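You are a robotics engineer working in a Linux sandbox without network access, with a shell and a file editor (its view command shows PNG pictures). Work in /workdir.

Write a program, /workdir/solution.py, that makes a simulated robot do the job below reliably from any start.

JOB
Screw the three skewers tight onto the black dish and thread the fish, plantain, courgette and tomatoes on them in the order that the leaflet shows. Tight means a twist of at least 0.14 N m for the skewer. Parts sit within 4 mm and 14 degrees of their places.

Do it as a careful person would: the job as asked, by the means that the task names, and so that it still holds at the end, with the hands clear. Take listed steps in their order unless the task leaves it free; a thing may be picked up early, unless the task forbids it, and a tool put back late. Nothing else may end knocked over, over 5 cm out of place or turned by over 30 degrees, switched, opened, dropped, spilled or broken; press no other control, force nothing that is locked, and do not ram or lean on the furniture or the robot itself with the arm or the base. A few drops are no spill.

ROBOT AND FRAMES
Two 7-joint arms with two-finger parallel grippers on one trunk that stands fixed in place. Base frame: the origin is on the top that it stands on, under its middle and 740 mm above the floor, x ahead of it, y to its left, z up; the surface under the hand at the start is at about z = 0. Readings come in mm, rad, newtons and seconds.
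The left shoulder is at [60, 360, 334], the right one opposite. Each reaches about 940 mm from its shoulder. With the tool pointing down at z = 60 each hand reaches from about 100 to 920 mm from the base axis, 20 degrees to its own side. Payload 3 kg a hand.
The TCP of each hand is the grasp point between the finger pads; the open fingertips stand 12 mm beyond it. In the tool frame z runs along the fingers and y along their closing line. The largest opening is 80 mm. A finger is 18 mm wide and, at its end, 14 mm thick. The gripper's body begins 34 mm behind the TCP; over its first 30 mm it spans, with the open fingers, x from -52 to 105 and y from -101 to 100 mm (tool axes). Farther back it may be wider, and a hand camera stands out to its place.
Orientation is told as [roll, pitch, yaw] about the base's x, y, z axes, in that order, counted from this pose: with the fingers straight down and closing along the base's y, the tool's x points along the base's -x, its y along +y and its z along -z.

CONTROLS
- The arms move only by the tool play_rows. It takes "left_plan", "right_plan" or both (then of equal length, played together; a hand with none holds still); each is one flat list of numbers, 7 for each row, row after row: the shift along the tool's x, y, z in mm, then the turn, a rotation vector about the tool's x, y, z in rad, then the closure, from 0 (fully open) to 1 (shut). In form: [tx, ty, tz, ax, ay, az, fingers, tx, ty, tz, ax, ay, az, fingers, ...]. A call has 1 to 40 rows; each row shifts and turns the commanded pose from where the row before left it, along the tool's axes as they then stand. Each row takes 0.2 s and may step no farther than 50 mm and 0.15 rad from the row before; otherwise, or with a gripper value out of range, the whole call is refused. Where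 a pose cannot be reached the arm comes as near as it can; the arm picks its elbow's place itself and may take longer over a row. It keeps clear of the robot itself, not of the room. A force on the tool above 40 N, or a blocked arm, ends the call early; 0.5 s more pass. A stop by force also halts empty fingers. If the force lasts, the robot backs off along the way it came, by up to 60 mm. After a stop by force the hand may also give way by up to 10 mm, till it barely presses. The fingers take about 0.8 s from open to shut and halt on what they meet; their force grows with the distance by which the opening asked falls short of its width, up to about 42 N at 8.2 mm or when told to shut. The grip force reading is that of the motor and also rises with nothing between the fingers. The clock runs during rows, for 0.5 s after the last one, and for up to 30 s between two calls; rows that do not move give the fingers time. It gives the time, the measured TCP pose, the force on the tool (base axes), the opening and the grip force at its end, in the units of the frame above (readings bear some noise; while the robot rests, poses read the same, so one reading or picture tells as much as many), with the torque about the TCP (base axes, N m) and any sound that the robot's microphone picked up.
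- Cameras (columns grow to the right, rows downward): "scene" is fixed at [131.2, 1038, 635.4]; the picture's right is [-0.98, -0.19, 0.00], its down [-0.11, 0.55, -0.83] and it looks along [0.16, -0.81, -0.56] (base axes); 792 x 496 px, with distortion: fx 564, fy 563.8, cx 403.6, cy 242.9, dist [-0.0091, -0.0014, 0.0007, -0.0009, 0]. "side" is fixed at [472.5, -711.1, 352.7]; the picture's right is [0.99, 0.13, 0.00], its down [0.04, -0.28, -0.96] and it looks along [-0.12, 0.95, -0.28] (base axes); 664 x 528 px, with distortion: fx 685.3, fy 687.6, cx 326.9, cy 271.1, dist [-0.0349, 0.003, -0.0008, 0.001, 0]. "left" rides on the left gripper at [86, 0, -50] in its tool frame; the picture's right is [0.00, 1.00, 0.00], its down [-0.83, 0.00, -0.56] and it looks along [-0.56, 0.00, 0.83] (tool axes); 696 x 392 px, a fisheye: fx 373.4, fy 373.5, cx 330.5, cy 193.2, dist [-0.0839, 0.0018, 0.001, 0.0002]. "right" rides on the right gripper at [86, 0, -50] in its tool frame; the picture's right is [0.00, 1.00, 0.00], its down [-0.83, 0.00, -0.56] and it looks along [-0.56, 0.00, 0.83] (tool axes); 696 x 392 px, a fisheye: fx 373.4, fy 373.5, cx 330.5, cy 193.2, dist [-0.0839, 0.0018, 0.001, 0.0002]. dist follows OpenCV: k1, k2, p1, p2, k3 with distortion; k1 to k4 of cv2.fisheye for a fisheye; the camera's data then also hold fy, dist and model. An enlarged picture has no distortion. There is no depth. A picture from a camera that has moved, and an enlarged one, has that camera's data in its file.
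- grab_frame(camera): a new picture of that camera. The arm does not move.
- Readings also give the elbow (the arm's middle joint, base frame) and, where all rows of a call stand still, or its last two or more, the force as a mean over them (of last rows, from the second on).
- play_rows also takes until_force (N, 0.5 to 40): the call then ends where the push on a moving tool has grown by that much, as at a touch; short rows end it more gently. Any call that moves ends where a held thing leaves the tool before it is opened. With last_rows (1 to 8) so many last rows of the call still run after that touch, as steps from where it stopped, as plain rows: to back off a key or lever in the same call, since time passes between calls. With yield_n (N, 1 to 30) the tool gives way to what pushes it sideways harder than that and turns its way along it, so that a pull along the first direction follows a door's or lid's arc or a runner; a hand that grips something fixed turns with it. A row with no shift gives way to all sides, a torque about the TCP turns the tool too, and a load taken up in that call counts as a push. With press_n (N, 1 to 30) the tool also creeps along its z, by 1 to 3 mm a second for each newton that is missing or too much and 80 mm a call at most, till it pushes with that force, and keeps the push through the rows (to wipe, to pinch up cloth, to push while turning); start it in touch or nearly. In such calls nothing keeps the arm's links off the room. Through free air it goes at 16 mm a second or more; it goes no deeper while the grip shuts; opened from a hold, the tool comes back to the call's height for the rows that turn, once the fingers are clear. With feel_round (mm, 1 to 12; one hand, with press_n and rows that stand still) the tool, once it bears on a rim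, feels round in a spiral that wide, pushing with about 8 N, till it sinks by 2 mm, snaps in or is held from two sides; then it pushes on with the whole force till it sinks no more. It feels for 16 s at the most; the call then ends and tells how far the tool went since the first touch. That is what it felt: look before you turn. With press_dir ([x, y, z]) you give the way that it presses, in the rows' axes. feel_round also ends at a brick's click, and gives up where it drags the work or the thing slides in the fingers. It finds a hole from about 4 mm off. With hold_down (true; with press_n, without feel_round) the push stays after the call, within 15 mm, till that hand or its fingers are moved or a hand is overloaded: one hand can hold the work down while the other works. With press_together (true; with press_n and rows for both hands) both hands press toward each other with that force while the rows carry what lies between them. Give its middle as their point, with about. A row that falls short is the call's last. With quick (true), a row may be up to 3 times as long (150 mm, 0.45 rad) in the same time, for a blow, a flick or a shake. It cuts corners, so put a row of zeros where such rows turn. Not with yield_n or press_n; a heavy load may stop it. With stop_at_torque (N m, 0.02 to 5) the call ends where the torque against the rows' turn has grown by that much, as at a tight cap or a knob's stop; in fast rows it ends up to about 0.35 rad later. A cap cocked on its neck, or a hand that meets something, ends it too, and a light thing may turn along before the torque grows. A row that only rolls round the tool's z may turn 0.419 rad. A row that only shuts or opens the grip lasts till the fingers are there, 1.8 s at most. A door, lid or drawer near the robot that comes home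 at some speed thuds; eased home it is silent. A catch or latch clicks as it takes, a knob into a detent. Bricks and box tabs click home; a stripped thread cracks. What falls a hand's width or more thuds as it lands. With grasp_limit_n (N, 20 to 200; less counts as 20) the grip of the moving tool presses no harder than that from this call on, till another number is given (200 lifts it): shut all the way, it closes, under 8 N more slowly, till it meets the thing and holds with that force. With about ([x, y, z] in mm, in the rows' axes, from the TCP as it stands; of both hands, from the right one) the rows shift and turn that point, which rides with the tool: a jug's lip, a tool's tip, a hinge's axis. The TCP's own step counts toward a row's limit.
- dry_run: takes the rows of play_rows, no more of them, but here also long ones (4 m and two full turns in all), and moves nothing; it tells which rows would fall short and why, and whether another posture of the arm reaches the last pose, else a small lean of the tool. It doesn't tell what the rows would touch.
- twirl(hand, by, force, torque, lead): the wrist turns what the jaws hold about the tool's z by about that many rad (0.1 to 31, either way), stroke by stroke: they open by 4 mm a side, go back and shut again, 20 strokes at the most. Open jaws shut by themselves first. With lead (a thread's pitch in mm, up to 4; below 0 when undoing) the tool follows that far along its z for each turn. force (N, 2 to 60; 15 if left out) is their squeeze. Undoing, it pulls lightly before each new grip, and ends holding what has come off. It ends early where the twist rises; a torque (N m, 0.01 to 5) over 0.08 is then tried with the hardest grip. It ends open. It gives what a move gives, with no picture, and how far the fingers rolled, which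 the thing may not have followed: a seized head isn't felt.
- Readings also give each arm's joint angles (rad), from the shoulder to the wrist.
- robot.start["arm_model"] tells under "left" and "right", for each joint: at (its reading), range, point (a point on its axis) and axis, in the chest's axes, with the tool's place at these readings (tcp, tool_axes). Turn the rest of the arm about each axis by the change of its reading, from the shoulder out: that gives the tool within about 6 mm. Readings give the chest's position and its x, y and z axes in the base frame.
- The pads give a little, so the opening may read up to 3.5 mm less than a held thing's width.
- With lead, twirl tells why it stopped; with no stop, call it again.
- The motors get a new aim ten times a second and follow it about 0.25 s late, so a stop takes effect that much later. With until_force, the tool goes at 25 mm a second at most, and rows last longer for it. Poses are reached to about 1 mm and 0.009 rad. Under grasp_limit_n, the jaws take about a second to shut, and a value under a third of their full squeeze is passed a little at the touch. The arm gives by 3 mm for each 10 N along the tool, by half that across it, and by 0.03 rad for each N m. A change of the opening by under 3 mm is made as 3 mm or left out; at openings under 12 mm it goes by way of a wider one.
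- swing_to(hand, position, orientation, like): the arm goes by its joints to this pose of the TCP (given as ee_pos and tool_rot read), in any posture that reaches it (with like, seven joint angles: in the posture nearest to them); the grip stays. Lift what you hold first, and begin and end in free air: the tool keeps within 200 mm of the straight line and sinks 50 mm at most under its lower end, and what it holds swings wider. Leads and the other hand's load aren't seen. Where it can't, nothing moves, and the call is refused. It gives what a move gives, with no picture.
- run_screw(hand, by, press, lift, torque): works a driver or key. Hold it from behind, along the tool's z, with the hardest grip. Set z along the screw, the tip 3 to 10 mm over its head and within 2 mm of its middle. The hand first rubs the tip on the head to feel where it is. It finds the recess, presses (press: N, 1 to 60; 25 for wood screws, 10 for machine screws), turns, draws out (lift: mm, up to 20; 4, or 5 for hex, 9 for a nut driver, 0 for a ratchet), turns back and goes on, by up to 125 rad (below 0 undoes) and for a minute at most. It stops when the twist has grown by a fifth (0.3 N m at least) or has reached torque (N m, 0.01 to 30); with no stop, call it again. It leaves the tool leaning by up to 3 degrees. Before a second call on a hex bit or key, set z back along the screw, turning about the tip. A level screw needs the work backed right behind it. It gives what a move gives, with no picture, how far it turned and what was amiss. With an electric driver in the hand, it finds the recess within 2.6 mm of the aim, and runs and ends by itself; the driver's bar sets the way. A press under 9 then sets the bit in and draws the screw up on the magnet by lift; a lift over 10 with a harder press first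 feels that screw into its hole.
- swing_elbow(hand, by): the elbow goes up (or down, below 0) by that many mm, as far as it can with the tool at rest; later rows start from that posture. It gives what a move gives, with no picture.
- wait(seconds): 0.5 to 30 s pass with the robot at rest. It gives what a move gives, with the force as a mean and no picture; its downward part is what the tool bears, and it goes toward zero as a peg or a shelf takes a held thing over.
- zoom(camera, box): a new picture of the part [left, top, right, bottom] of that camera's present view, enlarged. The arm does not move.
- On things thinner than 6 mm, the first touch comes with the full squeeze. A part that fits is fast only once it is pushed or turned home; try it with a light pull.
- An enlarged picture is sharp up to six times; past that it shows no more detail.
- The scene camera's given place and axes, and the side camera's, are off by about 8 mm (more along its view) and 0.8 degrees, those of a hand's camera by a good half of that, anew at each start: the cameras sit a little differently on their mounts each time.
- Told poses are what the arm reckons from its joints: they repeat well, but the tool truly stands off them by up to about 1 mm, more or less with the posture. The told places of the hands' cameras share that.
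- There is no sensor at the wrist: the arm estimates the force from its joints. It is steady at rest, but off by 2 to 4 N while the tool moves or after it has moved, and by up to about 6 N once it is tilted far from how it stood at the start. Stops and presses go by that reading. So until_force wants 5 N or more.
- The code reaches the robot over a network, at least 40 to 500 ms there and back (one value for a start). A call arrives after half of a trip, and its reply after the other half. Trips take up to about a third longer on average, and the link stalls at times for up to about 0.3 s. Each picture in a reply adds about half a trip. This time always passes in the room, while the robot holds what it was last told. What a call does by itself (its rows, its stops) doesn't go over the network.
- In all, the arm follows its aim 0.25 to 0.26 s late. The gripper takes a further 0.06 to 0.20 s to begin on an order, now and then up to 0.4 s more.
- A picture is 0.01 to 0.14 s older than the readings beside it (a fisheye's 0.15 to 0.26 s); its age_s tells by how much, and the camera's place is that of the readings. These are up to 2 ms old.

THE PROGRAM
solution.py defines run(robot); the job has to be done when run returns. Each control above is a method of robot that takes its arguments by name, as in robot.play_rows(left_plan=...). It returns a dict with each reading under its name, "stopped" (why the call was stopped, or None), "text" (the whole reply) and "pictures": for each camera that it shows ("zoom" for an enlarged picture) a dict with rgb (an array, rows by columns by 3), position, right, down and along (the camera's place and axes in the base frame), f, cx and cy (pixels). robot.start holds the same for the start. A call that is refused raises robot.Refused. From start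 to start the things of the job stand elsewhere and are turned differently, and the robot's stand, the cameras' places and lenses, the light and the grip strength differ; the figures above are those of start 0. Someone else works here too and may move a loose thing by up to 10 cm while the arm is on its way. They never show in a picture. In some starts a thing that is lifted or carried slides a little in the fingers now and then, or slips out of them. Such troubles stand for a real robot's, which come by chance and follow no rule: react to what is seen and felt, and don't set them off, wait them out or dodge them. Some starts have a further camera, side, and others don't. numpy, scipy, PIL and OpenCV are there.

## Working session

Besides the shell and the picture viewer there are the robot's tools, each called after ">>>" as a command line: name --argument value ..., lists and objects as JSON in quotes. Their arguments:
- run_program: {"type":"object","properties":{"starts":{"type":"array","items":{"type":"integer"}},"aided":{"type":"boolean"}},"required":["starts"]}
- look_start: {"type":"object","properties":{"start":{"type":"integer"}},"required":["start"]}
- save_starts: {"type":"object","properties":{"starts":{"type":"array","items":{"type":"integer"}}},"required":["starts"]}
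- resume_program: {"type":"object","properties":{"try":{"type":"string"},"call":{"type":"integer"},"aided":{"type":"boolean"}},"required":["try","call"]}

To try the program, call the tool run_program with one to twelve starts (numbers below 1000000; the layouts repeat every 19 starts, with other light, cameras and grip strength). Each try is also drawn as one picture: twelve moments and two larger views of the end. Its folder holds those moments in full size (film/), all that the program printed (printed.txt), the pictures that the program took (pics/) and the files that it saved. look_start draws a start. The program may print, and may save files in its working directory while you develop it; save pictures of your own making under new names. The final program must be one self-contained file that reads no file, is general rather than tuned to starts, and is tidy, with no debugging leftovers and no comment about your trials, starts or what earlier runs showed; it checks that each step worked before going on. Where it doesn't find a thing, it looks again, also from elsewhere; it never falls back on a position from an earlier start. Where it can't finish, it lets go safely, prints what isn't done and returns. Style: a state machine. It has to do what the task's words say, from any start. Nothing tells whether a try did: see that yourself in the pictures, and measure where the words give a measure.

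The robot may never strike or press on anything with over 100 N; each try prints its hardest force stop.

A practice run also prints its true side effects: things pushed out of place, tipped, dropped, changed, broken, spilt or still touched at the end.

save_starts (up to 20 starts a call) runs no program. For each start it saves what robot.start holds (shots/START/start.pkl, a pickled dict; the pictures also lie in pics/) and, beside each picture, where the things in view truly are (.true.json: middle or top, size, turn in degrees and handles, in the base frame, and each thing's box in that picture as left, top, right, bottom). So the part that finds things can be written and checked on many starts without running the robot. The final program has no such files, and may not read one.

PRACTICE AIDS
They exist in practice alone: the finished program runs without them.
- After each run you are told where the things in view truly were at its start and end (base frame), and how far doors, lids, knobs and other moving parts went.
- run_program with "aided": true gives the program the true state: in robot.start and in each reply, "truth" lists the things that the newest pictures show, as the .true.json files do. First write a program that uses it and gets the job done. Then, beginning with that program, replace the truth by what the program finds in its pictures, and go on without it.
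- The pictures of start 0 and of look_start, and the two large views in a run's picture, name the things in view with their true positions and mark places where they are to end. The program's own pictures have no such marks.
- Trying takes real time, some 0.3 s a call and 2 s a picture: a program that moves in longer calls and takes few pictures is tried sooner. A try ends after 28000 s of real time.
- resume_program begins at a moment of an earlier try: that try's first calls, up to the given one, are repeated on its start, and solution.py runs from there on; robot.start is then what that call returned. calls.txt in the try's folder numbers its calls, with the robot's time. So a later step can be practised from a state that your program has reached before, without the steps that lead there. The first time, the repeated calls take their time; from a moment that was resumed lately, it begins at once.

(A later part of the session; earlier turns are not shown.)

```bash
cd /workdir; cat src/g_plan.py
```

```text
from f_scene import *

CRUISE = 235.0
LEANS = np.radians([0, 15, 30, 45, 55, -15, -30, -45, -60, -75, 65, 75, 90])
YAWS = np.arange(24) * np.pi / 12


def gap(obstacles, p, R, boxes):
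    """How far the boxes of a hand at this pose keep from the table, the wall and the obstacles."""
    ends = corners(boxes).reshape(-1, 3)
    placed = ends @ R.T + p
    local = (obstacles[:, :3] - p) @ R
    slack = obstacles[:, 3:] + 25
    near = ((local > ends.min(axis=0) - slack) & (local < ends.max(axis=0) + slack)).all(axis=1)
    outside = np.maximum(np.maximum(boxes[:, 0] - local[near, None], local[near, None] - boxes[:, 1]), 0)
    distances = np.linalg.norm(outside, axis=2) - obstacles[near, 3:]
    # The table's height is known well, so the fingers may go nearer to it than to anything else.
    return min(distances.min(initial=25), 2 * placed[:, 2].min(), WALL + 25 - placed[:, 0].max())


def arm_gap(arm, obstacles, posture):
    """How far the forearm and the wrist keep from the wall and the obstacles."""
    points = arm.joints.forward(posture)[2]
    links = np.linspace(points[3], points[4], 4)[1:]
    others = obstacles[len(ROBOT_COLUMNS) :]
    nearest = np.linalg.norm(links[:, None] - others[:, :3], axis=2).min(initial=200)
    return min(nearest, WALL + 25 - links[:, 0].max()) - 75


def around(obstacles, point, radius):
    """The robot's columns and the other obstacles near a point of the table."""
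    near = np.linalg.norm(obstacles[:, :2] - point[:2], axis=1) < radius
    near[: len(ROBOT_COLUMNS)] = True
    return obstacles[near]


class Descent:
    """A hand's way down: from the top straight down to where it is ready, and on to its end."""

    def __init__(self, arm, p, R, opening, back=45 * UP, height=CRUISE):
        self.arm, self.p, self.R, self.opening = arm, p, R, opening
        self.ready = p + back
        self.top = np.r_[self.ready[:2], max(height, self.ready[2])]
        self.posture = None

    def gap(self, obstacles):
        return gap(obstacles, self.p, self.R, hand_boxes(self.opening))

    def possible(self, obstacles, least=2.5):
        """Whether the whole way is within reach and free."""
        joints, boxes = self.arm.joints, hand_boxes(self.opening)
        self.posture = posture = joints.posture(self.top, self.R)
        for p in np.linspace(self.top, self.p, 4):
            posture = None if posture is None else joints.solve(p, self.R, posture, free=ELBOW_UP, margin=0.1)
            if posture is None or arm_gap(self.arm, obstacles, posture) < 5:
                return False
        way = np.r_[np.linspace(self.p, self.ready, 6), np.linspace(self.ready, self.top, 12)[1:]]
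        return all(gap(obstacles, p, self.R, boxes) >= least for p in way)

    def cost(self, obstacles):
        """Low for an upright hand with room round it, a relaxed wrist and a middling reach."""
        room = self.gap(obstacles)
        out = self.p - 210 * self.R[:, 2] - self.arm.joints.shoulder
        twist = np.arccos(np.clip(-unit(out[:2]) @ unit(self.R[:2, 0] + 1e-6), -1, 1))
        cramped = max(0, 14 - min(room + 10 * (self.p[2] < 40 and room > 2.5), 14))
        lean = np.arccos(np.clip(-self.R[2, 2], -1, 1))
        return (room < 2.5) * 100 + 0.3 * cramped + 1.5 * lean + 0.1 * twist + abs(np.linalg.norm(out) - 450) / 400


def route(arm, obstacles, goal, boxes):
    """The postures on a free way to the goal, drawn in where the arm would sweep too wide; or None."""
    start = arm.read("joint angles")
    drawn_in = [np.r_[a, DRAWN_IN, b] for a, b in np.linspace(start, goal, 3)[:, [0, 6]]]
    for stops in ([goal], [drawn_in[1], goal], [drawn_in[0], goal], [drawn_in[2], goal], [*drawn_in[::2], goal]):
        way = np.vstack([np.linspace(a, b, 9)[1:] for a, b in zip([start, *stops], stops)])[:-1]
        if all(gap(obstacles, *arm.joints.forward(q)[:2], boxes) > 15 and arm_gap(arm, obstacles, q) > 5 for q in way):
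            return stops
    return None


def viewpoint(target, R, shift=0.0):
    """The TCP's place from which the camera looks at the target, or by the shift beside it."""
    sight = R @ CAMERA_SIGHT
    p = target - R @ CAMERA + shift * R[:, 1]
    return p + sight * (CRUISE - p[2]) / sight[2]


def look_poses(arm, obstacles, target, earlier, wish=None):
    """Poses for a look at the target, from the best down; each differs from the earlier sights."""
    here, options = arm.aim, []
    for yaw, lean in itertools.product(YAWS[::2], np.radians([34, 17, 0, 50, 62])):
        R = hand_axes(yaw, lean)
        p, sight = viewpoint(target, R), R @ CAMERA_SIGHT
        apart = min([np.arccos(min(1, sight @ other)) for other in earlier], default=1)
        offsets = obstacles[:, :3] - target
        in_line = (offsets @ -sight > 40) & (np.linalg.norm(np.cross(offsets, sight), axis=1) < obstacles[:, 3] + 22)
        cost = np.linalg.norm(p - here[0]) / 400 + np.linalg.norm(rotvec(here[1].T @ R)) / 3
        cost += 2 * in_line.any() + 5 * max(0, 0.55 - apart) + (0 if earlier else 8 * (1 + sight[2]))
        cost += 0 if wish is None else 4 * (sight @ wish)
        options.append((cost, p, R))
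    for _, p, R in sorted(options, key=lambda option: option[0]):
        yield p, R


def food_grasps(arm, thing):
    """Ways to take a piece across its hole."""
    kind = thing.kind
    lifts = (0, 2) if kind is TOMATO else (3, 6, 9)
    spins = YAWS[::6] if kind is FISH else YAWS
    for axes in (thing.axes, thing.axes @ turn("y", np.pi)):
        for spin, lean in itertools.product(spins, LEANS):
            R = axes @ hand_axes(spin, lean)
            if axes[2, 2] > -0.5 and R[2, 2] < -0.55 and R[2, 0] > -0.3:
                up = unit(UP - R[2, 1] * R[:, 1])
                for lift in lifts:
                    yield Descent(arm, thing.centre + lift * up, R, kind.width + 14, -45 * R[:, 2]), axes


def skewer_grasps(arm, thing):
    """Ways to take a standing skewer near its tip."""
    for spin, lean in itertools.product(YAWS, LEANS[:5]):
        R = thing.axes @ hand_axes(spin, lean)
        yield Descent(arm, thing.centre + (ROD_LENGTH - 24) * thing.axes[:, 2], R, 26), thing.axes


def in_hand(thing, axes, p, R):
    """A thing as the tool's frame has it."""
    return Thing(thing.kind, (thing.centre - p) @ R, R.T @ axes)


def carrying(arm, held, centre, axes, **options):
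    """The descent that brings what the hand holds to this pose."""
    R = axes @ held.axes.T
    return Descent(arm, centre - R @ held.centre, R, held.kind.width + 14, **options)


def deliveries(arm, held, dish, post):
    """The descents that bring what the hand holds onto a stud or a skewer, turned as the leaflet shows."""
    kind = held.kind
    lean = np.arctan2(held.axes[0, 2], -held.axes[2, 2])
    if not -0.3 < lean < 1.0:
        return []
    spins = {FISH: [0], PLANTAIN: np.arange(5) * 0.4 * np.pi}.get(kind, YAWS)
    poses = [dish.axes @ turn("z", spin) for spin in spins]
    if kind is SKEWER:
        return [carrying(arm, held, dish.stud(post.index, NUT_TOP), axes, back=30 * UP, height=330) for axes in poses]
    tip = dish.stud(post.index, NUT_TOP + ROD_LENGTH)
    over_tcp = -held.centre @ held.axes[:, 2]
    depth = 29 + over_tcp
    back = (depth + kind.height / 2 + 12) * UP
    return [carrying(arm, held, tip - depth * UP, axes, back=back) for axes in poses]


def free_spots(scene, obstacles):
    """Places on the bare table with room for a hand, the roomiest and most central first."""
    taken = ~scene.bare
    for i, j in np.round((obstacles[:, :2] - FLOOR[0, 0]) / CELL).astype(int):
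        if 0 <= i < taken.shape[0] and 0 <= j < taken.shape[1]:
            taken[i, j] = True
    room = ndimage.distance_transform_edt(~taken) * CELL
    worth = np.minimum(room, 70) - np.linalg.norm((FLOOR - [380, 0]) * [1.5, 1], axis=2) / 12
    worth[room < 36] = -np.inf
    spots = []
    while len(spots) < 8 and np.isfinite(worth.max()):
        spots.append(FLOOR[np.unravel_index(worth.argmax(), worth.shape)])
        worth[np.linalg.norm(FLOOR - spots[-1], axis=2) < 90] = -np.inf
    return spots


def set_downs(arm, held, spot):
    """The descents that stand the held piece on a spot, upright or so nearly that it will fall upright."""
    tilts = [0, 0.2, -0.2] if held.kind is TOMATO else [0, 0.25, -0.25, 0.5, -0.5]
    for yaw, tilt in itertools.product(YAWS[::2], tilts):
        axes = turn("z", yaw) @ held.axes.T @ turn("y", tilt) @ held.axes
        lowest = (held.kind.body @ axes.T)[:, 2].min()
        descent = carrying(arm, held, np.r_[spot, 0.5 - lowest], axes)
        yield descent, axes


def nut_grasps(arm, dish, post):
    """Ways to take the nut with the hand leaning so that the rod passes beside palm and camera."""
    for yaw, roll in itertools.product(YAWS, np.radians([7, -7])):
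        R = hand_axes(dish.numbers[2] + yaw, np.radians(40), roll)
        yield Descent(arm, dish.stud(post.index, NUT_TOP + 0.5), R, 40, 25 * UP)
```

```bash
cd /workdir; cat tmp/collect.py; cat tmp/t2.py; cat tmp/dishfit.py; cat tmp/data.py; cat tmp/summ.py; ls runs/015_start22; sed -n 1,60p runs/015_start22/calls.txt | cut -c1-200
```

```text
import sys; sys.path.insert(0,'/workdir'); sys.path.insert(0,'/workdir/src')
from a_base import *
import pickle, time
CAM=np.array([86.,0,-50]); ALONG=unit([-0.56,0,0.83])
def proj(pic,P):
    d=np.array(P)-pic['position']; c=np.array([d@pic['right'],d@pic['down'],d@pic['along']])
    u=cv2.fisheye.distortPoints(np.array([[c[:2]/c[2]]]),np.array([[pic['f'],0,pic['cx']],[0,pic['fy'],pic['cy']],[0,0,1]]),np.array(pic['dist']))
    return u[0,0],np.linalg.norm(d)
def run(robot):
    s=robot.start; out=[]; last=dict(s); truth={}
    K={h:Kinematics(s['arm_model'][h],np.array(s['chest position'])) for h in('left','right')}
    def note(r):
        T=r.get('truth') or []
        if isinstance(T,dict): T=T['things']
        for t in T: truth[(t['name'],tuple(t['centre']))]=t
        return T
    note(s)
    def swing(h,p,R,q=None):
        p=np.array(p,float); q=K[h].posture(p,R) if q is None else q
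        if q is None: print('no ik',h,p); return False
        e=Rotation.from_matrix(R@TOOL_DOWN).as_euler('xyz')
        try: r=robot.swing_to(hand=h,position=[float(x) for x in p],orientation=[float(x) for x in e],like=[float(x) for x in q])
        except robot.Refused as ex: print('refused',h,p.round(),e.round(2),ex); return False
        if r['stopped']: print('STOP',r['stopped'])
        last.update(r); return True
    def keep(tag,h,r,key):
        pic=dict(r['pictures'][key]); rgb=pic.pop('rgb'); pic['png']=cv2.imencode('.png',rgb)[1]
        out.append(dict(tag=tag,hand=h,kind=key,pic=pic,p=last[h+'_ee_pos'],rot=last[h+'_tool_rot'],truth=note(r)))
        return pic
    def frame(tag,h): return keep(tag,h,robot.grab_frame(camera=h),h)
    def zoom(tag,h,pic,P,r):
        (u,v),d=proj(pic,P); k=pic['f']*r/d
        try: keep(tag,h,robot.zoom(camera=h,box=[int(u-k),int(v-k),int(u+k),int(v+k)]),'zoom')
        except robot.Refused as ex: print('zoom refused',ex)
    def park(h):
        g=1 if h=='left' else -1
        return swing(h,[150,g*740,430],hand_axes(g*1.3,0.2))
    def looks(h,T,D,leans,yaws):
        az=np.arctan2(*(T-K[h].shoulder)[1::-1]); o=[]
        for lean in leans:
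            for y in yaws:
                R=hand_axes(az+y,np.radians(lean)); p=T-R@(D*ALONG+CAM); p=T-R@((D+max(0,225-p[2])/abs((R@ALONG)[2]))*ALONG+CAM)
                q=K[h].posture(p,R)
                if q is not None and (p-270*R[:,2])[0]<690 and p[0]<600: o.append((p,R,q))
        return o
    park('right'); d=np.radians(34)
    for h,g in(('left',1),('right',-1)):
        for y in (480,160):
            swing(h,[403,g*y,430],hand_axes(0,d)); frame('survey',h)
        dish=[t for t in truth.values() if t['name']=='skewer dish'][0]
        a=np.radians(dish['yaw']); T=np.array([dish['centre'][0]-12*np.cos(a),dish['centre'][1]-12*np.sin(a),20])
        for lean,y in ((34,0),(5,0),(10,1.6),(34,-1.6),(10,-1.6),(0,-2.6),(0,2.6)):
            for o in looks(h,T,270,[lean],[y]):
                if swing(h,*o): pic=frame('dish',h); zoom('dish',h,pic,T,100)
        mine=[t for t in list(truth.values()) if t['name'] not in('skewer dish',) and t['size'][0]<60 and t['centre'][1]*g>=0]
        for t in sorted(mine,key=lambda t:g*t['centre'][1]):
            T=np.array(t['centre'],float)
            if t['name']=='skewer': T[2]=28
            tag='%s %d %d'%(t['name'],T[0],T[1])
            for leans,yaws in (([34],[0,0.8,-0.8]),([2,62],[0,1.2,-1.2])):
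                for o in looks(h,T,280,leans,yaws):
                    if swing(h,*o): pic=frame(tag,h); zoom(tag,h,pic,T,45); break
                else: print('no look',tag)
        park(h)
    pickle.dump(dict(shots=out,truth=list(truth.values()),model=s['arm_model']),open('data.pkl','wb'))
    print(len(out),'pictures; time',last['time'])
import sys; sys.path.insert(0,'/workdir/tmp')
from zm import *
from c_view import *
from c_colour import *
CAL=pickle.load(open('/workdir/tmp/cal_all.pkl','rb'))
def views(r):
    d=load(r); T={h:np.mean([table_colour(s['pic']['rgb']) for s in d['shots'] if s['tag']=='survey' and s['hand']==h],axis=0) for h in('left','right')}
    for s in d['shots']: s['T']=T[s['hand']]; s['mount']=CAL[(r,s['hand'])][3:9]
    return d
COL={'table':(0,90,0),'blue':(0,0,200),'black':(0,0,0),'courgette':(0,220,0),'fish':(200,100,200),'grey':(220,220,220),'plantain':(255,255,0),'wood':(200,130,40),'peel':(130,130,0),'pale':(200,255,160),'flesh':(255,150,200),'tomato':(255,0,0)}
def paint(M):
    im=np.full(M['table'].shape+(3,),(0,200,255),np.uint8)
    for k,c in COL.items(): im[M[k]]=c
    return im
if __name__=='__main__':
    ims=[]
    for r in sorted(glob.glob('runs/01[45]_*'))[1::2]:
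        d=views(r); z=[s for s in d['shots'] if s['kind']=='zoom' and s['tag']!='dish']
        for k in ('cour','fish','plan','cher','skew'):
            c=[s for s in z if s['tag'].startswith(k)]
            for s in (c[1],c[-1]) : ims+= [s['pic']['rgb'][100:600,100:600],paint(materials(s['pic']['rgb'],s['T']))[100:600,100:600]]
    sheet(ims,10,160,'tmp/a.png')
import sys; sys.path.insert(0,'/workdir/tmp')
from zm import *
from c_view import *
from scipy import ndimage
def table_colour(rgb):
    p=rgb[::3,::3].reshape(-1,3).astype(float); m=(p[:,1]>1.08*p[:,0])&(p[:,1]>1.03*p[:,2])&(p[:,1]>50)
    return np.median(p[m],axis=0)
def rr(L,W,r,z,n=7):
    o=[]
    for k,(sx,sy) in enumerate(((1,1),(-1,1),(-1,-1),(1,-1))):
        a=np.linspace(0,np.pi/2,n)+k*np.pi/2
        o.append(np.c_[sx*(L/2-r)+r*np.cos(a),sy*(W/2-r)+r*np.sin(a),np.full(n,z)])
    return np.vstack(o)
sets=[]; KIND=sys.argv[1]
for r in sorted(glob.glob('runs/01[45]_*')):
    d=load(r); t=[t for t in d['truth'] if t['name']=='skewer dish'][0]; a=np.radians(t['yaw'])
    x0=np.array([t['centre'][0]-12*np.cos(a),t['centre'][1]-12*np.sin(a),a])
    for h in('left','right'):
        O=[]; T=np.mean([table_colour(s['pic']['rgb']) for s in d['shots'] if s['tag']=='survey' and s['hand']==h],axis=0)
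        for s in d['shots']:
            if s['hand']==h and (s['tag']=='dish' and (KIND=='all' or (s['kind']==h)==(KIND=='frame')) or s['tag']=='survey' and abs(s['p'][1]-x0[1])<330):
                v=View(s['pic'],s['R'],np.zeros(6))
                f=cv2.GaussianBlur(v.rgb.astype(np.float32),(0,0),0.8)/T+0.02; S=f.sum(axis=2); x=(f[...,0]-f[...,1])/S; y=f[...,2]/S
                lev=np.median(S[abs(x)<0.02])
                m=(S<0.5*lev)&(x>0.03)&(x<0.14)&(y>0.27)&(y<0.4)|(S<0.2*lev)
                m=cv2.morphologyEx(m.astype(np.uint8),cv2.MORPH_OPEN,np.ones((3,3)))
                n,lab=cv2.connectedComponents(m); u=v.pixels([x0[0]+30*np.cos(a),x0[1]+30*np.sin(a),10])[0].astype(int)
                m=ndimage.binary_fill_holes(lab==lab[u[1],u[0]])
                O.append(Outline(v,m,300))
        sets.append((r,h,x0,O))
def body(sh): return [np.r_[rr(*sh[:4]),rr(sh[4],sh[5],sh[6],0)],np.r_[rr(40,sh[8],2,sh[9]),rr(40,sh[8],2,sh[9]-4)]+[sh[7]-20,0,0]]
def res(x,O,B):
    V=[b@turn('z',x[2]).T+[x[0],x[1],0] for b in B]; o=[]
    for k in O: k.view.place(x[3:9]); o.append(np.minimum(k.misfit(V[0]),k.misfit(V[1]))-(x[9]*(k.view.eye[2]/280) if k.view.fisheye is not None else 0))
    return np.r_[np.concatenate(o)*.2,x[3:]/np.array([4,4,4,.007,.007,.007,.5])*.25]
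def rho(c):
    def f(z):
        t=1+z/c**2; o=np.array([c*c*np.log(t),1/t,0*t]); o[0,-7:]=z[-7:]; o[1,-7:]=1; return o
    return f
sh=np.array([230,117,30,18,222,112,26.,139,48,16]); X=[np.r_[s[2],np.zeros(7)] for s in sets]
sc=[1,1,.01,1,1,1,.004,.004,.004,1]; N=len(sh)
pri=lambda x: x[3:]/np.array([5,5,5,.008,.008,.008,.5])
for it in range(6):
    B=body(sh)
    for i,s in enumerate(sets):
        X[i]=least_squares(lambda x:res(x,s[3],B),X[i],loss=rho([3,1,.5,.5,.5,.5][it]*.2),x_scale=sc).x
    H=np.zeros((N,N)); g=np.zeros(N)
    for i,s in enumerate(sets):
        r0=res(X[i],s[3],B); w=1/np.sqrt(1+(r0/.1)**2); w[-7:]=1
        Jx=np.column_stack([(res(X[i]+np.eye(10)[k]*sc[k]*.05,s[3],B)-r0)/.05 for k in range(10)])*w[:,None]
        Js=np.column_stack([(res(X[i],s[3],body(sh+np.eye(N)[k]*.2))-r0)/.2 for k in range(N)])*w[:,None]
        Js-=Jx@np.linalg.lstsq(Jx,Js,rcond=None)[0]; H+=Js.T@Js; g+=Js.T@(r0*w)
    
    sh-=np.linalg.solve(H+np.eye(N)*.02,g); print(sh.round(2))
for i,s in enumerate(sets):
    r0=res(X[i],s[3],body(sh)); x=X[i]
    print(s[0][-7:],s[1],len(s[3]),'dxy',(x[:2]-s[2][:2]).round(1),'dyaw %.2f'%np.degrees(x[2]-s[2][2]),'mount',x[3:6].round(1),np.degrees(x[6:9]).round(2),'swell %.2f'%x[9],'mad',[round(float(5*np.median(abs(res(x,[k],body(sh))))),2) for k in s[3]])
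pickle.dump({(s[0],s[1]):X[i] for i,s in enumerate(sets)},open('tmp/cal_%s.pkl'%KIND,'wb'))
import sys; sys.path.insert(0,'/workdir/src')
import pickle,cv2,numpy as np,glob
from scipy.spatial.transform import Rotation
def load(run):
    d=pickle.load(open(run+'/data.pkl','rb'))
    for s in d['shots']:
        s['pic']['rgb']=cv2.imdecode(s['pic'].pop('png'),1)
        s['R']=Rotation.from_euler('xyz',s['rot']).as_matrix()@np.diag([-1.,1,-1])
    return d
import json,glob,pickle
for i in range(20):
    th={}
    for f in glob.glob(f'shots/{i}/pics/*.true.json'):
        for t in json.load(open(f))['things']:
            th[(t['name'],tuple(t['centre']))]=t
    s=pickle.load(open(f'shots/{i}/start.pkl','rb'))
    print('---',i,list(s['pictures']),s['left_ee_pos'],s['right_ee_pos'],s['pictures']['scene']['position'],s['pictures']['left']['f'],s['pictures']['left']['rgb'].shape, s['pictures']['left'].get('model'))
    by={}
    for k,t in sorted(th.items()):
        by.setdefault(t['name'],[]).append(f"({t['centre'][0]:.0f},{t['centre'][1]:.0f},{t['centre'][2]:.0f} y{t['yaw']:.0f}"+(f" TILT{t['tilt']}" if t['tilt'] else '')+")")
    print('   ',' | '.join(n.split()[0][:4]+n[-4:]*(n=='skewer dish')+' '+''.join(v) for n,v in by.items()))
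calls.txt
data.pkl
film
film.png
pics
printed.txt
solution.py
1 2.8 s swing_to
2 4.7 s swing_to
3 4.7 s grab_frame
4 7.3 s swing_to
5 7.4 s grab_frame
6 9.5 s swing_to
7 9.6 s grab_frame
8 9.7 s zoom
9 12.6 s swing_to
10 12.6 s grab_frame
11 12.7 s zoom
12 15.5 s swing_to
13 15.6 s grab_frame
14 15.7 s zoom
15 19.6 s swing_to
16 19.7 s grab_frame
17 19.8 s zoom
18 21.4 s swing_to
19 21.4 s grab_frame
20 21.5 s zoom
21 23.9 s swing_to
22 24.0 s grab_frame
23 24.1 s zoom
24 28.5 s swing_to
25 28.5 s grab_frame
26 28.6 s zoom
27 31.2 s swing_to
28 31.2 s grab_frame
29 31.3 s zoom
30 32.9 s swing_to
31 33.0 s grab_frame
32 33.1 s zoom
33 34.6 s swing_to
34 34.6 s grab_frame
35 34.8 s zoom
36 36.2 s swing_to
37 36.3 s grab_frame
38 36.4 s zoom
39 39.0 s swing_to
40 39.1 s grab_frame
41 39.2 s zoom
42 41.8 s swing_to
43 41.9 s grab_frame
44 42.0 s zoom
45 44.0 s swing_to
46 44.0 s grab_frame
47 44.1 s zoom
48 46.2 s swing_to
49 46.2 s grab_frame
50 46.3 s zoom
51 48.3 s swing_to
52 48.3 s grab_frame
53 48.4 s zoom
54 50.4 s swing_to
55 50.5 s grab_frame
56 50.6 s zoom
57 52.6 s swing_to
58 52.7 s grab_frame
59 52.8 s zoom
60 56.2 s swing_to
```

View /workdir/start0/pics/000_scene.png

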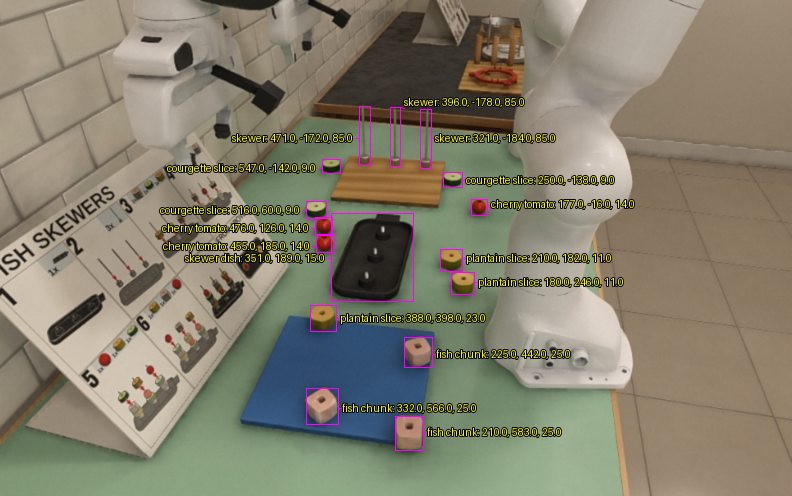

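```bash
cd /workdir; python tmp/summ.py | grep -v '^---' | cut -c1-520; cat tmp/zm.py
```

```text
    cher (177,-16,14 y-35)(455,185,14 y117)(476,126,14 y-15) | cour (250,-138,9 y88)(516,60,9 y60)(547,-142,9 y56) | fish (210,583,25 y-78)(225,442,25 y-53)(332,566,25 y-36) | plan (180,246,11 y16)(210,182,11 y-20)(388,398,23 y-11) | skew (321,-184,85 y-85)(396,-178,85 y-85)(471,-172,85 y-85) | skewdish (351,189,15 y-87)
    cher (247,-211,26 y-142)(442,-146,15 y-174 TILT62)(467,-435,14 y138) | cour (395,-429,9 y52)(509,3,9 y-75)(525,-290,9 y-115) | fish (184,207,13 y-98)(385,330,25 y-97)(443,79,13 y-16) | plan (224,368,18 y147 TILT27)(262,180,20 y-42 TILT34)(484,221,23 y71) | skew (279,-331,85 y-92)(354,-333,85 y-92)(429,-336,85 y-92) | skewdish (260,-7,15 y157)
    cher (487,-375,26 y80)(498,-489,14 y-172)(503,-230,14 y117) | cour (186,-401,9 y-113)(227,-103,9 y160)(427,-544,9 y116) | fish (329,205,25 y-153)(456,-81,13 y153)(481,37,17 y20 TILT90) | plan (228,-18,11 y-52)(459,296,11 y58)(526,-137,11 y52) | skew (285,-455,85 y-99)(359,-467,85 y-99)(433,-479,85 y-99) | skewdish (355,-92,15 y-89)
    cher (194,-394,14 y-76)(522,-468,14 y45)(522,-142,14 y-86) | cour (431,-182,15 y179 TILT18)(449,-75,9 y-37)(575,-293,16 y-169 TILT22) | fish (145,223,13 y128)(180,57,17 y175 TILT90)(491,10,13 y55) | plan (225,317,11 y-115)(316,300,11 y-52)(370,160,23 y-148) | skew (374,-384,85 y-84)(449,-376,85 y-84)(524,-368,85 y-84) | skewdish (233,-106,15 y-89)
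    cher (192,-48,14 y111)(397,74,14 y87)(408,-198,26 y-86) | cour (273,-341,9 y156)(404,-11,9 y3)(463,68,9 y-133) | fish (321,277,25 y-86)(425,430,25 y82)(502,139,13 y-41) | plan (206,261,11 y-108)(320,508,11 y-162)(406,186,11 y122) | skew (368,-241,85 y-99)(442,-253,85 y-99)(516,-266,85 y-99) | skewdish (191,86,15 y-3)
    cher (230,-99,14 y108)(293,-543,14 y-179)(461,-129,14 y134) | cour (344,-362,21 y139)(367,-531,9 y-162)(527,-394,9 y77) | fish (184,196,13 y-36)(208,12,13 y-125)(351,92,25 y-95) | plan (418,186,23 y-83)(435,308,11 y174)(472,-51,11 y41) | skew (269,-424,85 y-88)(344,-422,85 y-88)(419,-420,85 y-88) | skewdish (355,-88,15 y-90)
    cher (233,-215,14 y10)(381,-370,26 y104)(386,-516,14 y58) | cour (218,-485,15 y12 TILT19)(440,-214,9 y68)(519,-301,9 y133) | fish (188,225,13 y-12)(197,50,13 y9)(468,39,25 y-69) | plan (203,157,11 y32)(417,225,23 y-132)(527,-83,11 y78) | skew (280,-445,85 y-90)(355,-445,85 y-90)(430,-445,85 y-90) | skewdish (278,-83,15 y177)
    cher (185,-528,14 y-178)(511,-172,14 y-128)(513,-560,14 y45) | cour (289,-608,9 y-128)(491,-331,9 y-87)(526,-420,9 y-44) | fish (153,-55,18 y-108 TILT25)(155,75,25 y-68)(437,-156,13 y-111) | plan (185,-299,11 y158)(452,-236,11 y176)(454,202,11 y126) | skew (280,-545,85 y-90)(355,-545,85 y-90)(430,-545,85 y-90) | skewdish (314,-216,15 y-87)
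    cher (182,-353,14 y-61 TILT180)(311,-368,26 y-125)(503,-448,14 y64) | cour (193,-447,9 y138)(418,-515,9 y65)(479,-207,9 y174) | fish (166,286,13 y-40)(274,126,25 y3)(402,296,25 y-39) | plan (181,164,11 y131)(197,13,11 y159)(389,141,23 y-166) | skew (280,-445,85 y-90)(355,-445,85 y-90)(430,-445,85 y-90) | skewdish (362,-108,15 y-84)
    cher (294,-276,26 y167)(322,-429,14 y82)(443,1,14 y-127) | cour (183,-84,9 y-11)(224,-263,9 y76)(507,-379,9 y-89) | fish (257,420,19 y-37 TILT22)(432,193,13 y49)(440,267,25 y147) | plan (202,229,11 y23)(266,293,23 y100)(431,443,18 y-26 TILT26) | skew (295,-326,85 y-90)(370,-326,85 y-90)(445,-326,85 y-90) | skewdish (306,3,15 y-83)
    cher (180,-404,14 y-114)(367,-535,14 y-133)(503,-328,14 y168) | cour (384,-233,9 y-13)(469,-494,9 y125)(525,-266,9 y-112) | fish (267,65,25 y20)(343,120,25 y11)(433,179,25 y-146) | plan (193,238,11 y-166)(254,312,11 y-109)(433,270,11 y-128) | skew (241,-455,85 y-90)(316,-456,85 y-90)(391,-456,85 y-90) | skewdish (395,-107,15 y-5)
    cher (193,-163,14 y0)(489,-102,14 y118)(521,-238,14 y-39) | cour (186,-252,9 y-61)(210,-403,9 y-2)(327,-242,21 y84) | fish (218,382,13 y29)(335,257,25 y-30)(342,394,13 y5) | plan (187,33,11 y-147)(192,-64,11 y29)(491,162,17 y53 TILT24) | skew (269,-351,85 y-86)(344,-346,85 y-86)(419,-341,85 y-86) | skewdish (327,-14,15 y-85)
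    cher (337,-252,26 y-37)(485,13,14 y-54)(507,-357,14 y25) | cour (189,-308,9 y97)(345,-426,9 y96)(489,-281,21 y-142) | fish (270,436,13 y173)(328,293,25 y-65)(336,390,25 y1) | plan (416,414,18 y122 TILT26)(470,111,11 y-83)(498,-68,11 y-45) | skew (295,-342,85 y-91)(370,-343,85 y-91)(445,-343,85 y-91) | skewdish (287,-2,15 y-77)
    cher (185,-165,14 y173)(190,-21,14 y-114)(524,79,14 y117) | cour (361,-207,9 y90)(371,-35,21 y136)(448,285,9 y139) | fish (225,266,13 y64)(422,353,18 y-168 TILT27)(494,502,19 y7 TILT28) | plan (187,417,11 y112)(203,567,11 y116)(222,345,11 y-75) | skew (280,-145,85 y-90)(355,-145,85 y-90)(430,-145,85 y-90) | skewdish (335,188,15 y-90)
    cher (353,-474,14 y33)(442,-6,14 y-52)(511,-343,14 y69) | cour (191,-244,9 y18)(192,-427,9 y-162)(526,-19,9 y120) | fish (185,137,13 y109)(328,358,13 y-37)(405,272,25 y7) | plan (189,312,11 y77)(338,189,23 y134)(496,224,16 y-91 TILT18) | skew (280,-395,85 y-90)(355,-395,85 y-90)(430,-395,85 y-90) | skewdish (308,-52,15 y-73)
    cher (194,-35,14 y32)(206,35,14 y-80)(472,35,14 y-145) | cour (178,-232,9 y-117)(307,-146,21 y166)(441,162,9 y-155) | fish (236,348,25 y33)(313,331,25 y-26)(493,295,18 y-176 TILT24) | plan (202,454,11 y-113)(212,157,11 y-127)(318,394,23 y177) | skew (305,-262,85 y-101)(378,-277,85 y-101)(452,-292,85 y-101) | skewdish (335,88,15 y-90)
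    cher (207,-205,14 y111)(352,-200,26 y17)(500,-184,14 y-174) | cour (443,-174,21 y-4)(463,-433,9 y-108)(516,-331,9 y167) | fish (223,169,25 y141)(451,186,13 y-119)(481,71,13 y177) | plan (181,88,11 y-6)(329,234,23 y174)(439,252,18 y62 TILT28) | skew (280,-345,85 y-90)(355,-345,85 y-90)(430,-345,85 y-90) | skewdish (377,2,15 y-88)
    cher (177,-204,14 y134)(238,-244,14 y176)(516,-206,14 y-72) | cour (154,-569,16 y99 TILT22)(400,-631,9 y146)(473,-622,9 y63) | fish (126,170,25 y149)(260,223,19 y152 TILT24)(443,-97,13 y-110) | plan (378,96,18 y-88 TILT28)(439,-169,11 y-63) | skew (213,-538,85 y-89)(288,-537,85 y-89)(363,-537,85 y-89) | skew (287,-467,12 y-89) | skewdish (335,-212,15 y-90)
    cher (198,-207,14 y11)(508,-306,14 y58)(592,-169,14 y-63 TILT180) | cour (193,-63,9 y-37)(354,-37,21 y127)(413,-333,9 y1) | fish (194,347,13 y-104)(268,437,25 y110)(494,287,17 y-3 TILT90) | plan (251,294,18 y-81 TILT27)(306,218,11 y145)(337,501,23 y102) | skew (341,-212,85 y-89)(416,-210,85 y-89)(491,-209,85 y-89) | skewdish (325,82,15 y2)
    cher (177,-16,14 y-35)(455,185,14 y117)(476,126,14 y-15) | cour (250,-138,9 y88)(516,60,9 y60)(547,-142,9 y56) | fish (210,583,25 y-78)(225,442,25 y-53)(332,566,25 y-36) | plan (180,246,11 y16)(210,182,11 y-20)(388,398,23 y-11) | skew (321,-184,85 y-85)(396,-178,85 y-85)(471,-172,85 y-85) | skewdish (351,189,15 y-87)
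import sys; sys.path.insert(0,'/workdir/tmp')
from data import *
def sheet(ims,cols,w,out,labels=None):
    o=[]
    for i,im in enumerate(ims):
        im=cv2.resize(np.ascontiguousarray(im[:,:,::-1]),(w,int(w*im.shape[0]/im.shape[1])),interpolation=cv2.INTER_AREA)
        if labels: cv2.putText(im,labels[i],(2,11),0,0.38,(255,0,255),1)
        o.append(im)
    H=max(i.shape[0] for i in o); rows=(len(o)+cols-1)//cols
    S=np.zeros((rows*H,cols*w,3),np.uint8)
    for i,im in enumerate(o): S[i//cols*H:i//cols*H+im.shape[0],i%cols*w:(i%cols+1)*w]=im
    cv2.imwrite(out,S)
if __name__=='__main__':
    d=load(sys.argv[1]); z=[s for s in d['shots'] if s['kind']=='zoom' and s['tag']!='dish']
    sheet([s['pic']['rgb'] for s in z],6,250,'/workdir/tmp/a.png',[s['tag'] for s in z])
```

```bash
cd /workdir; grep -rn -i -h "twirl\|turns too hard\|rolled" runs/00*/printed.txt runs/01[0-3]*/printed.txt | cut -c1-400 | sort | uniq | head -20; ls runs; cat runs/015_start22/printed.txt | cut -c1-600 | tail -20
```

```text
29:fingers rolled: 16.93
41:fingers rolled: 3.84
43:stopped: it turns too hard, or the strokes slip, at about 0.14 N m
54:fingers rolled: 2.793
56:stopped: it turns too hard, or the strokes slip, at about 0.14 N m
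8:0.12 ['fingers rolled: 0.035', 'strokes: 2', 'stopped: the twist at the wrist rose to the torque asked for']
9:0.15 ['fingers rolled: 0.297', 'strokes: 2', 'stopped: the twist at the wrist rose to the torque asked for']
002_start1
003_start0
004_start0
005_start0
006_start0
007_start0
008_start0
009_start0
010_start0
011_start0
012_start0
013_start1
014_start20
014_start21
015_start22
015_start26
015_start27
015_start30
015_start32
015_start36
015_start37
015_start38
refused left [239. -91. 225.] [ 0.    1.08 -1.19] it found no way there; nothing moved
no look courgette slice 575 -293
no look cherry tomato 194 -394
78 pictures; time 108.0
```

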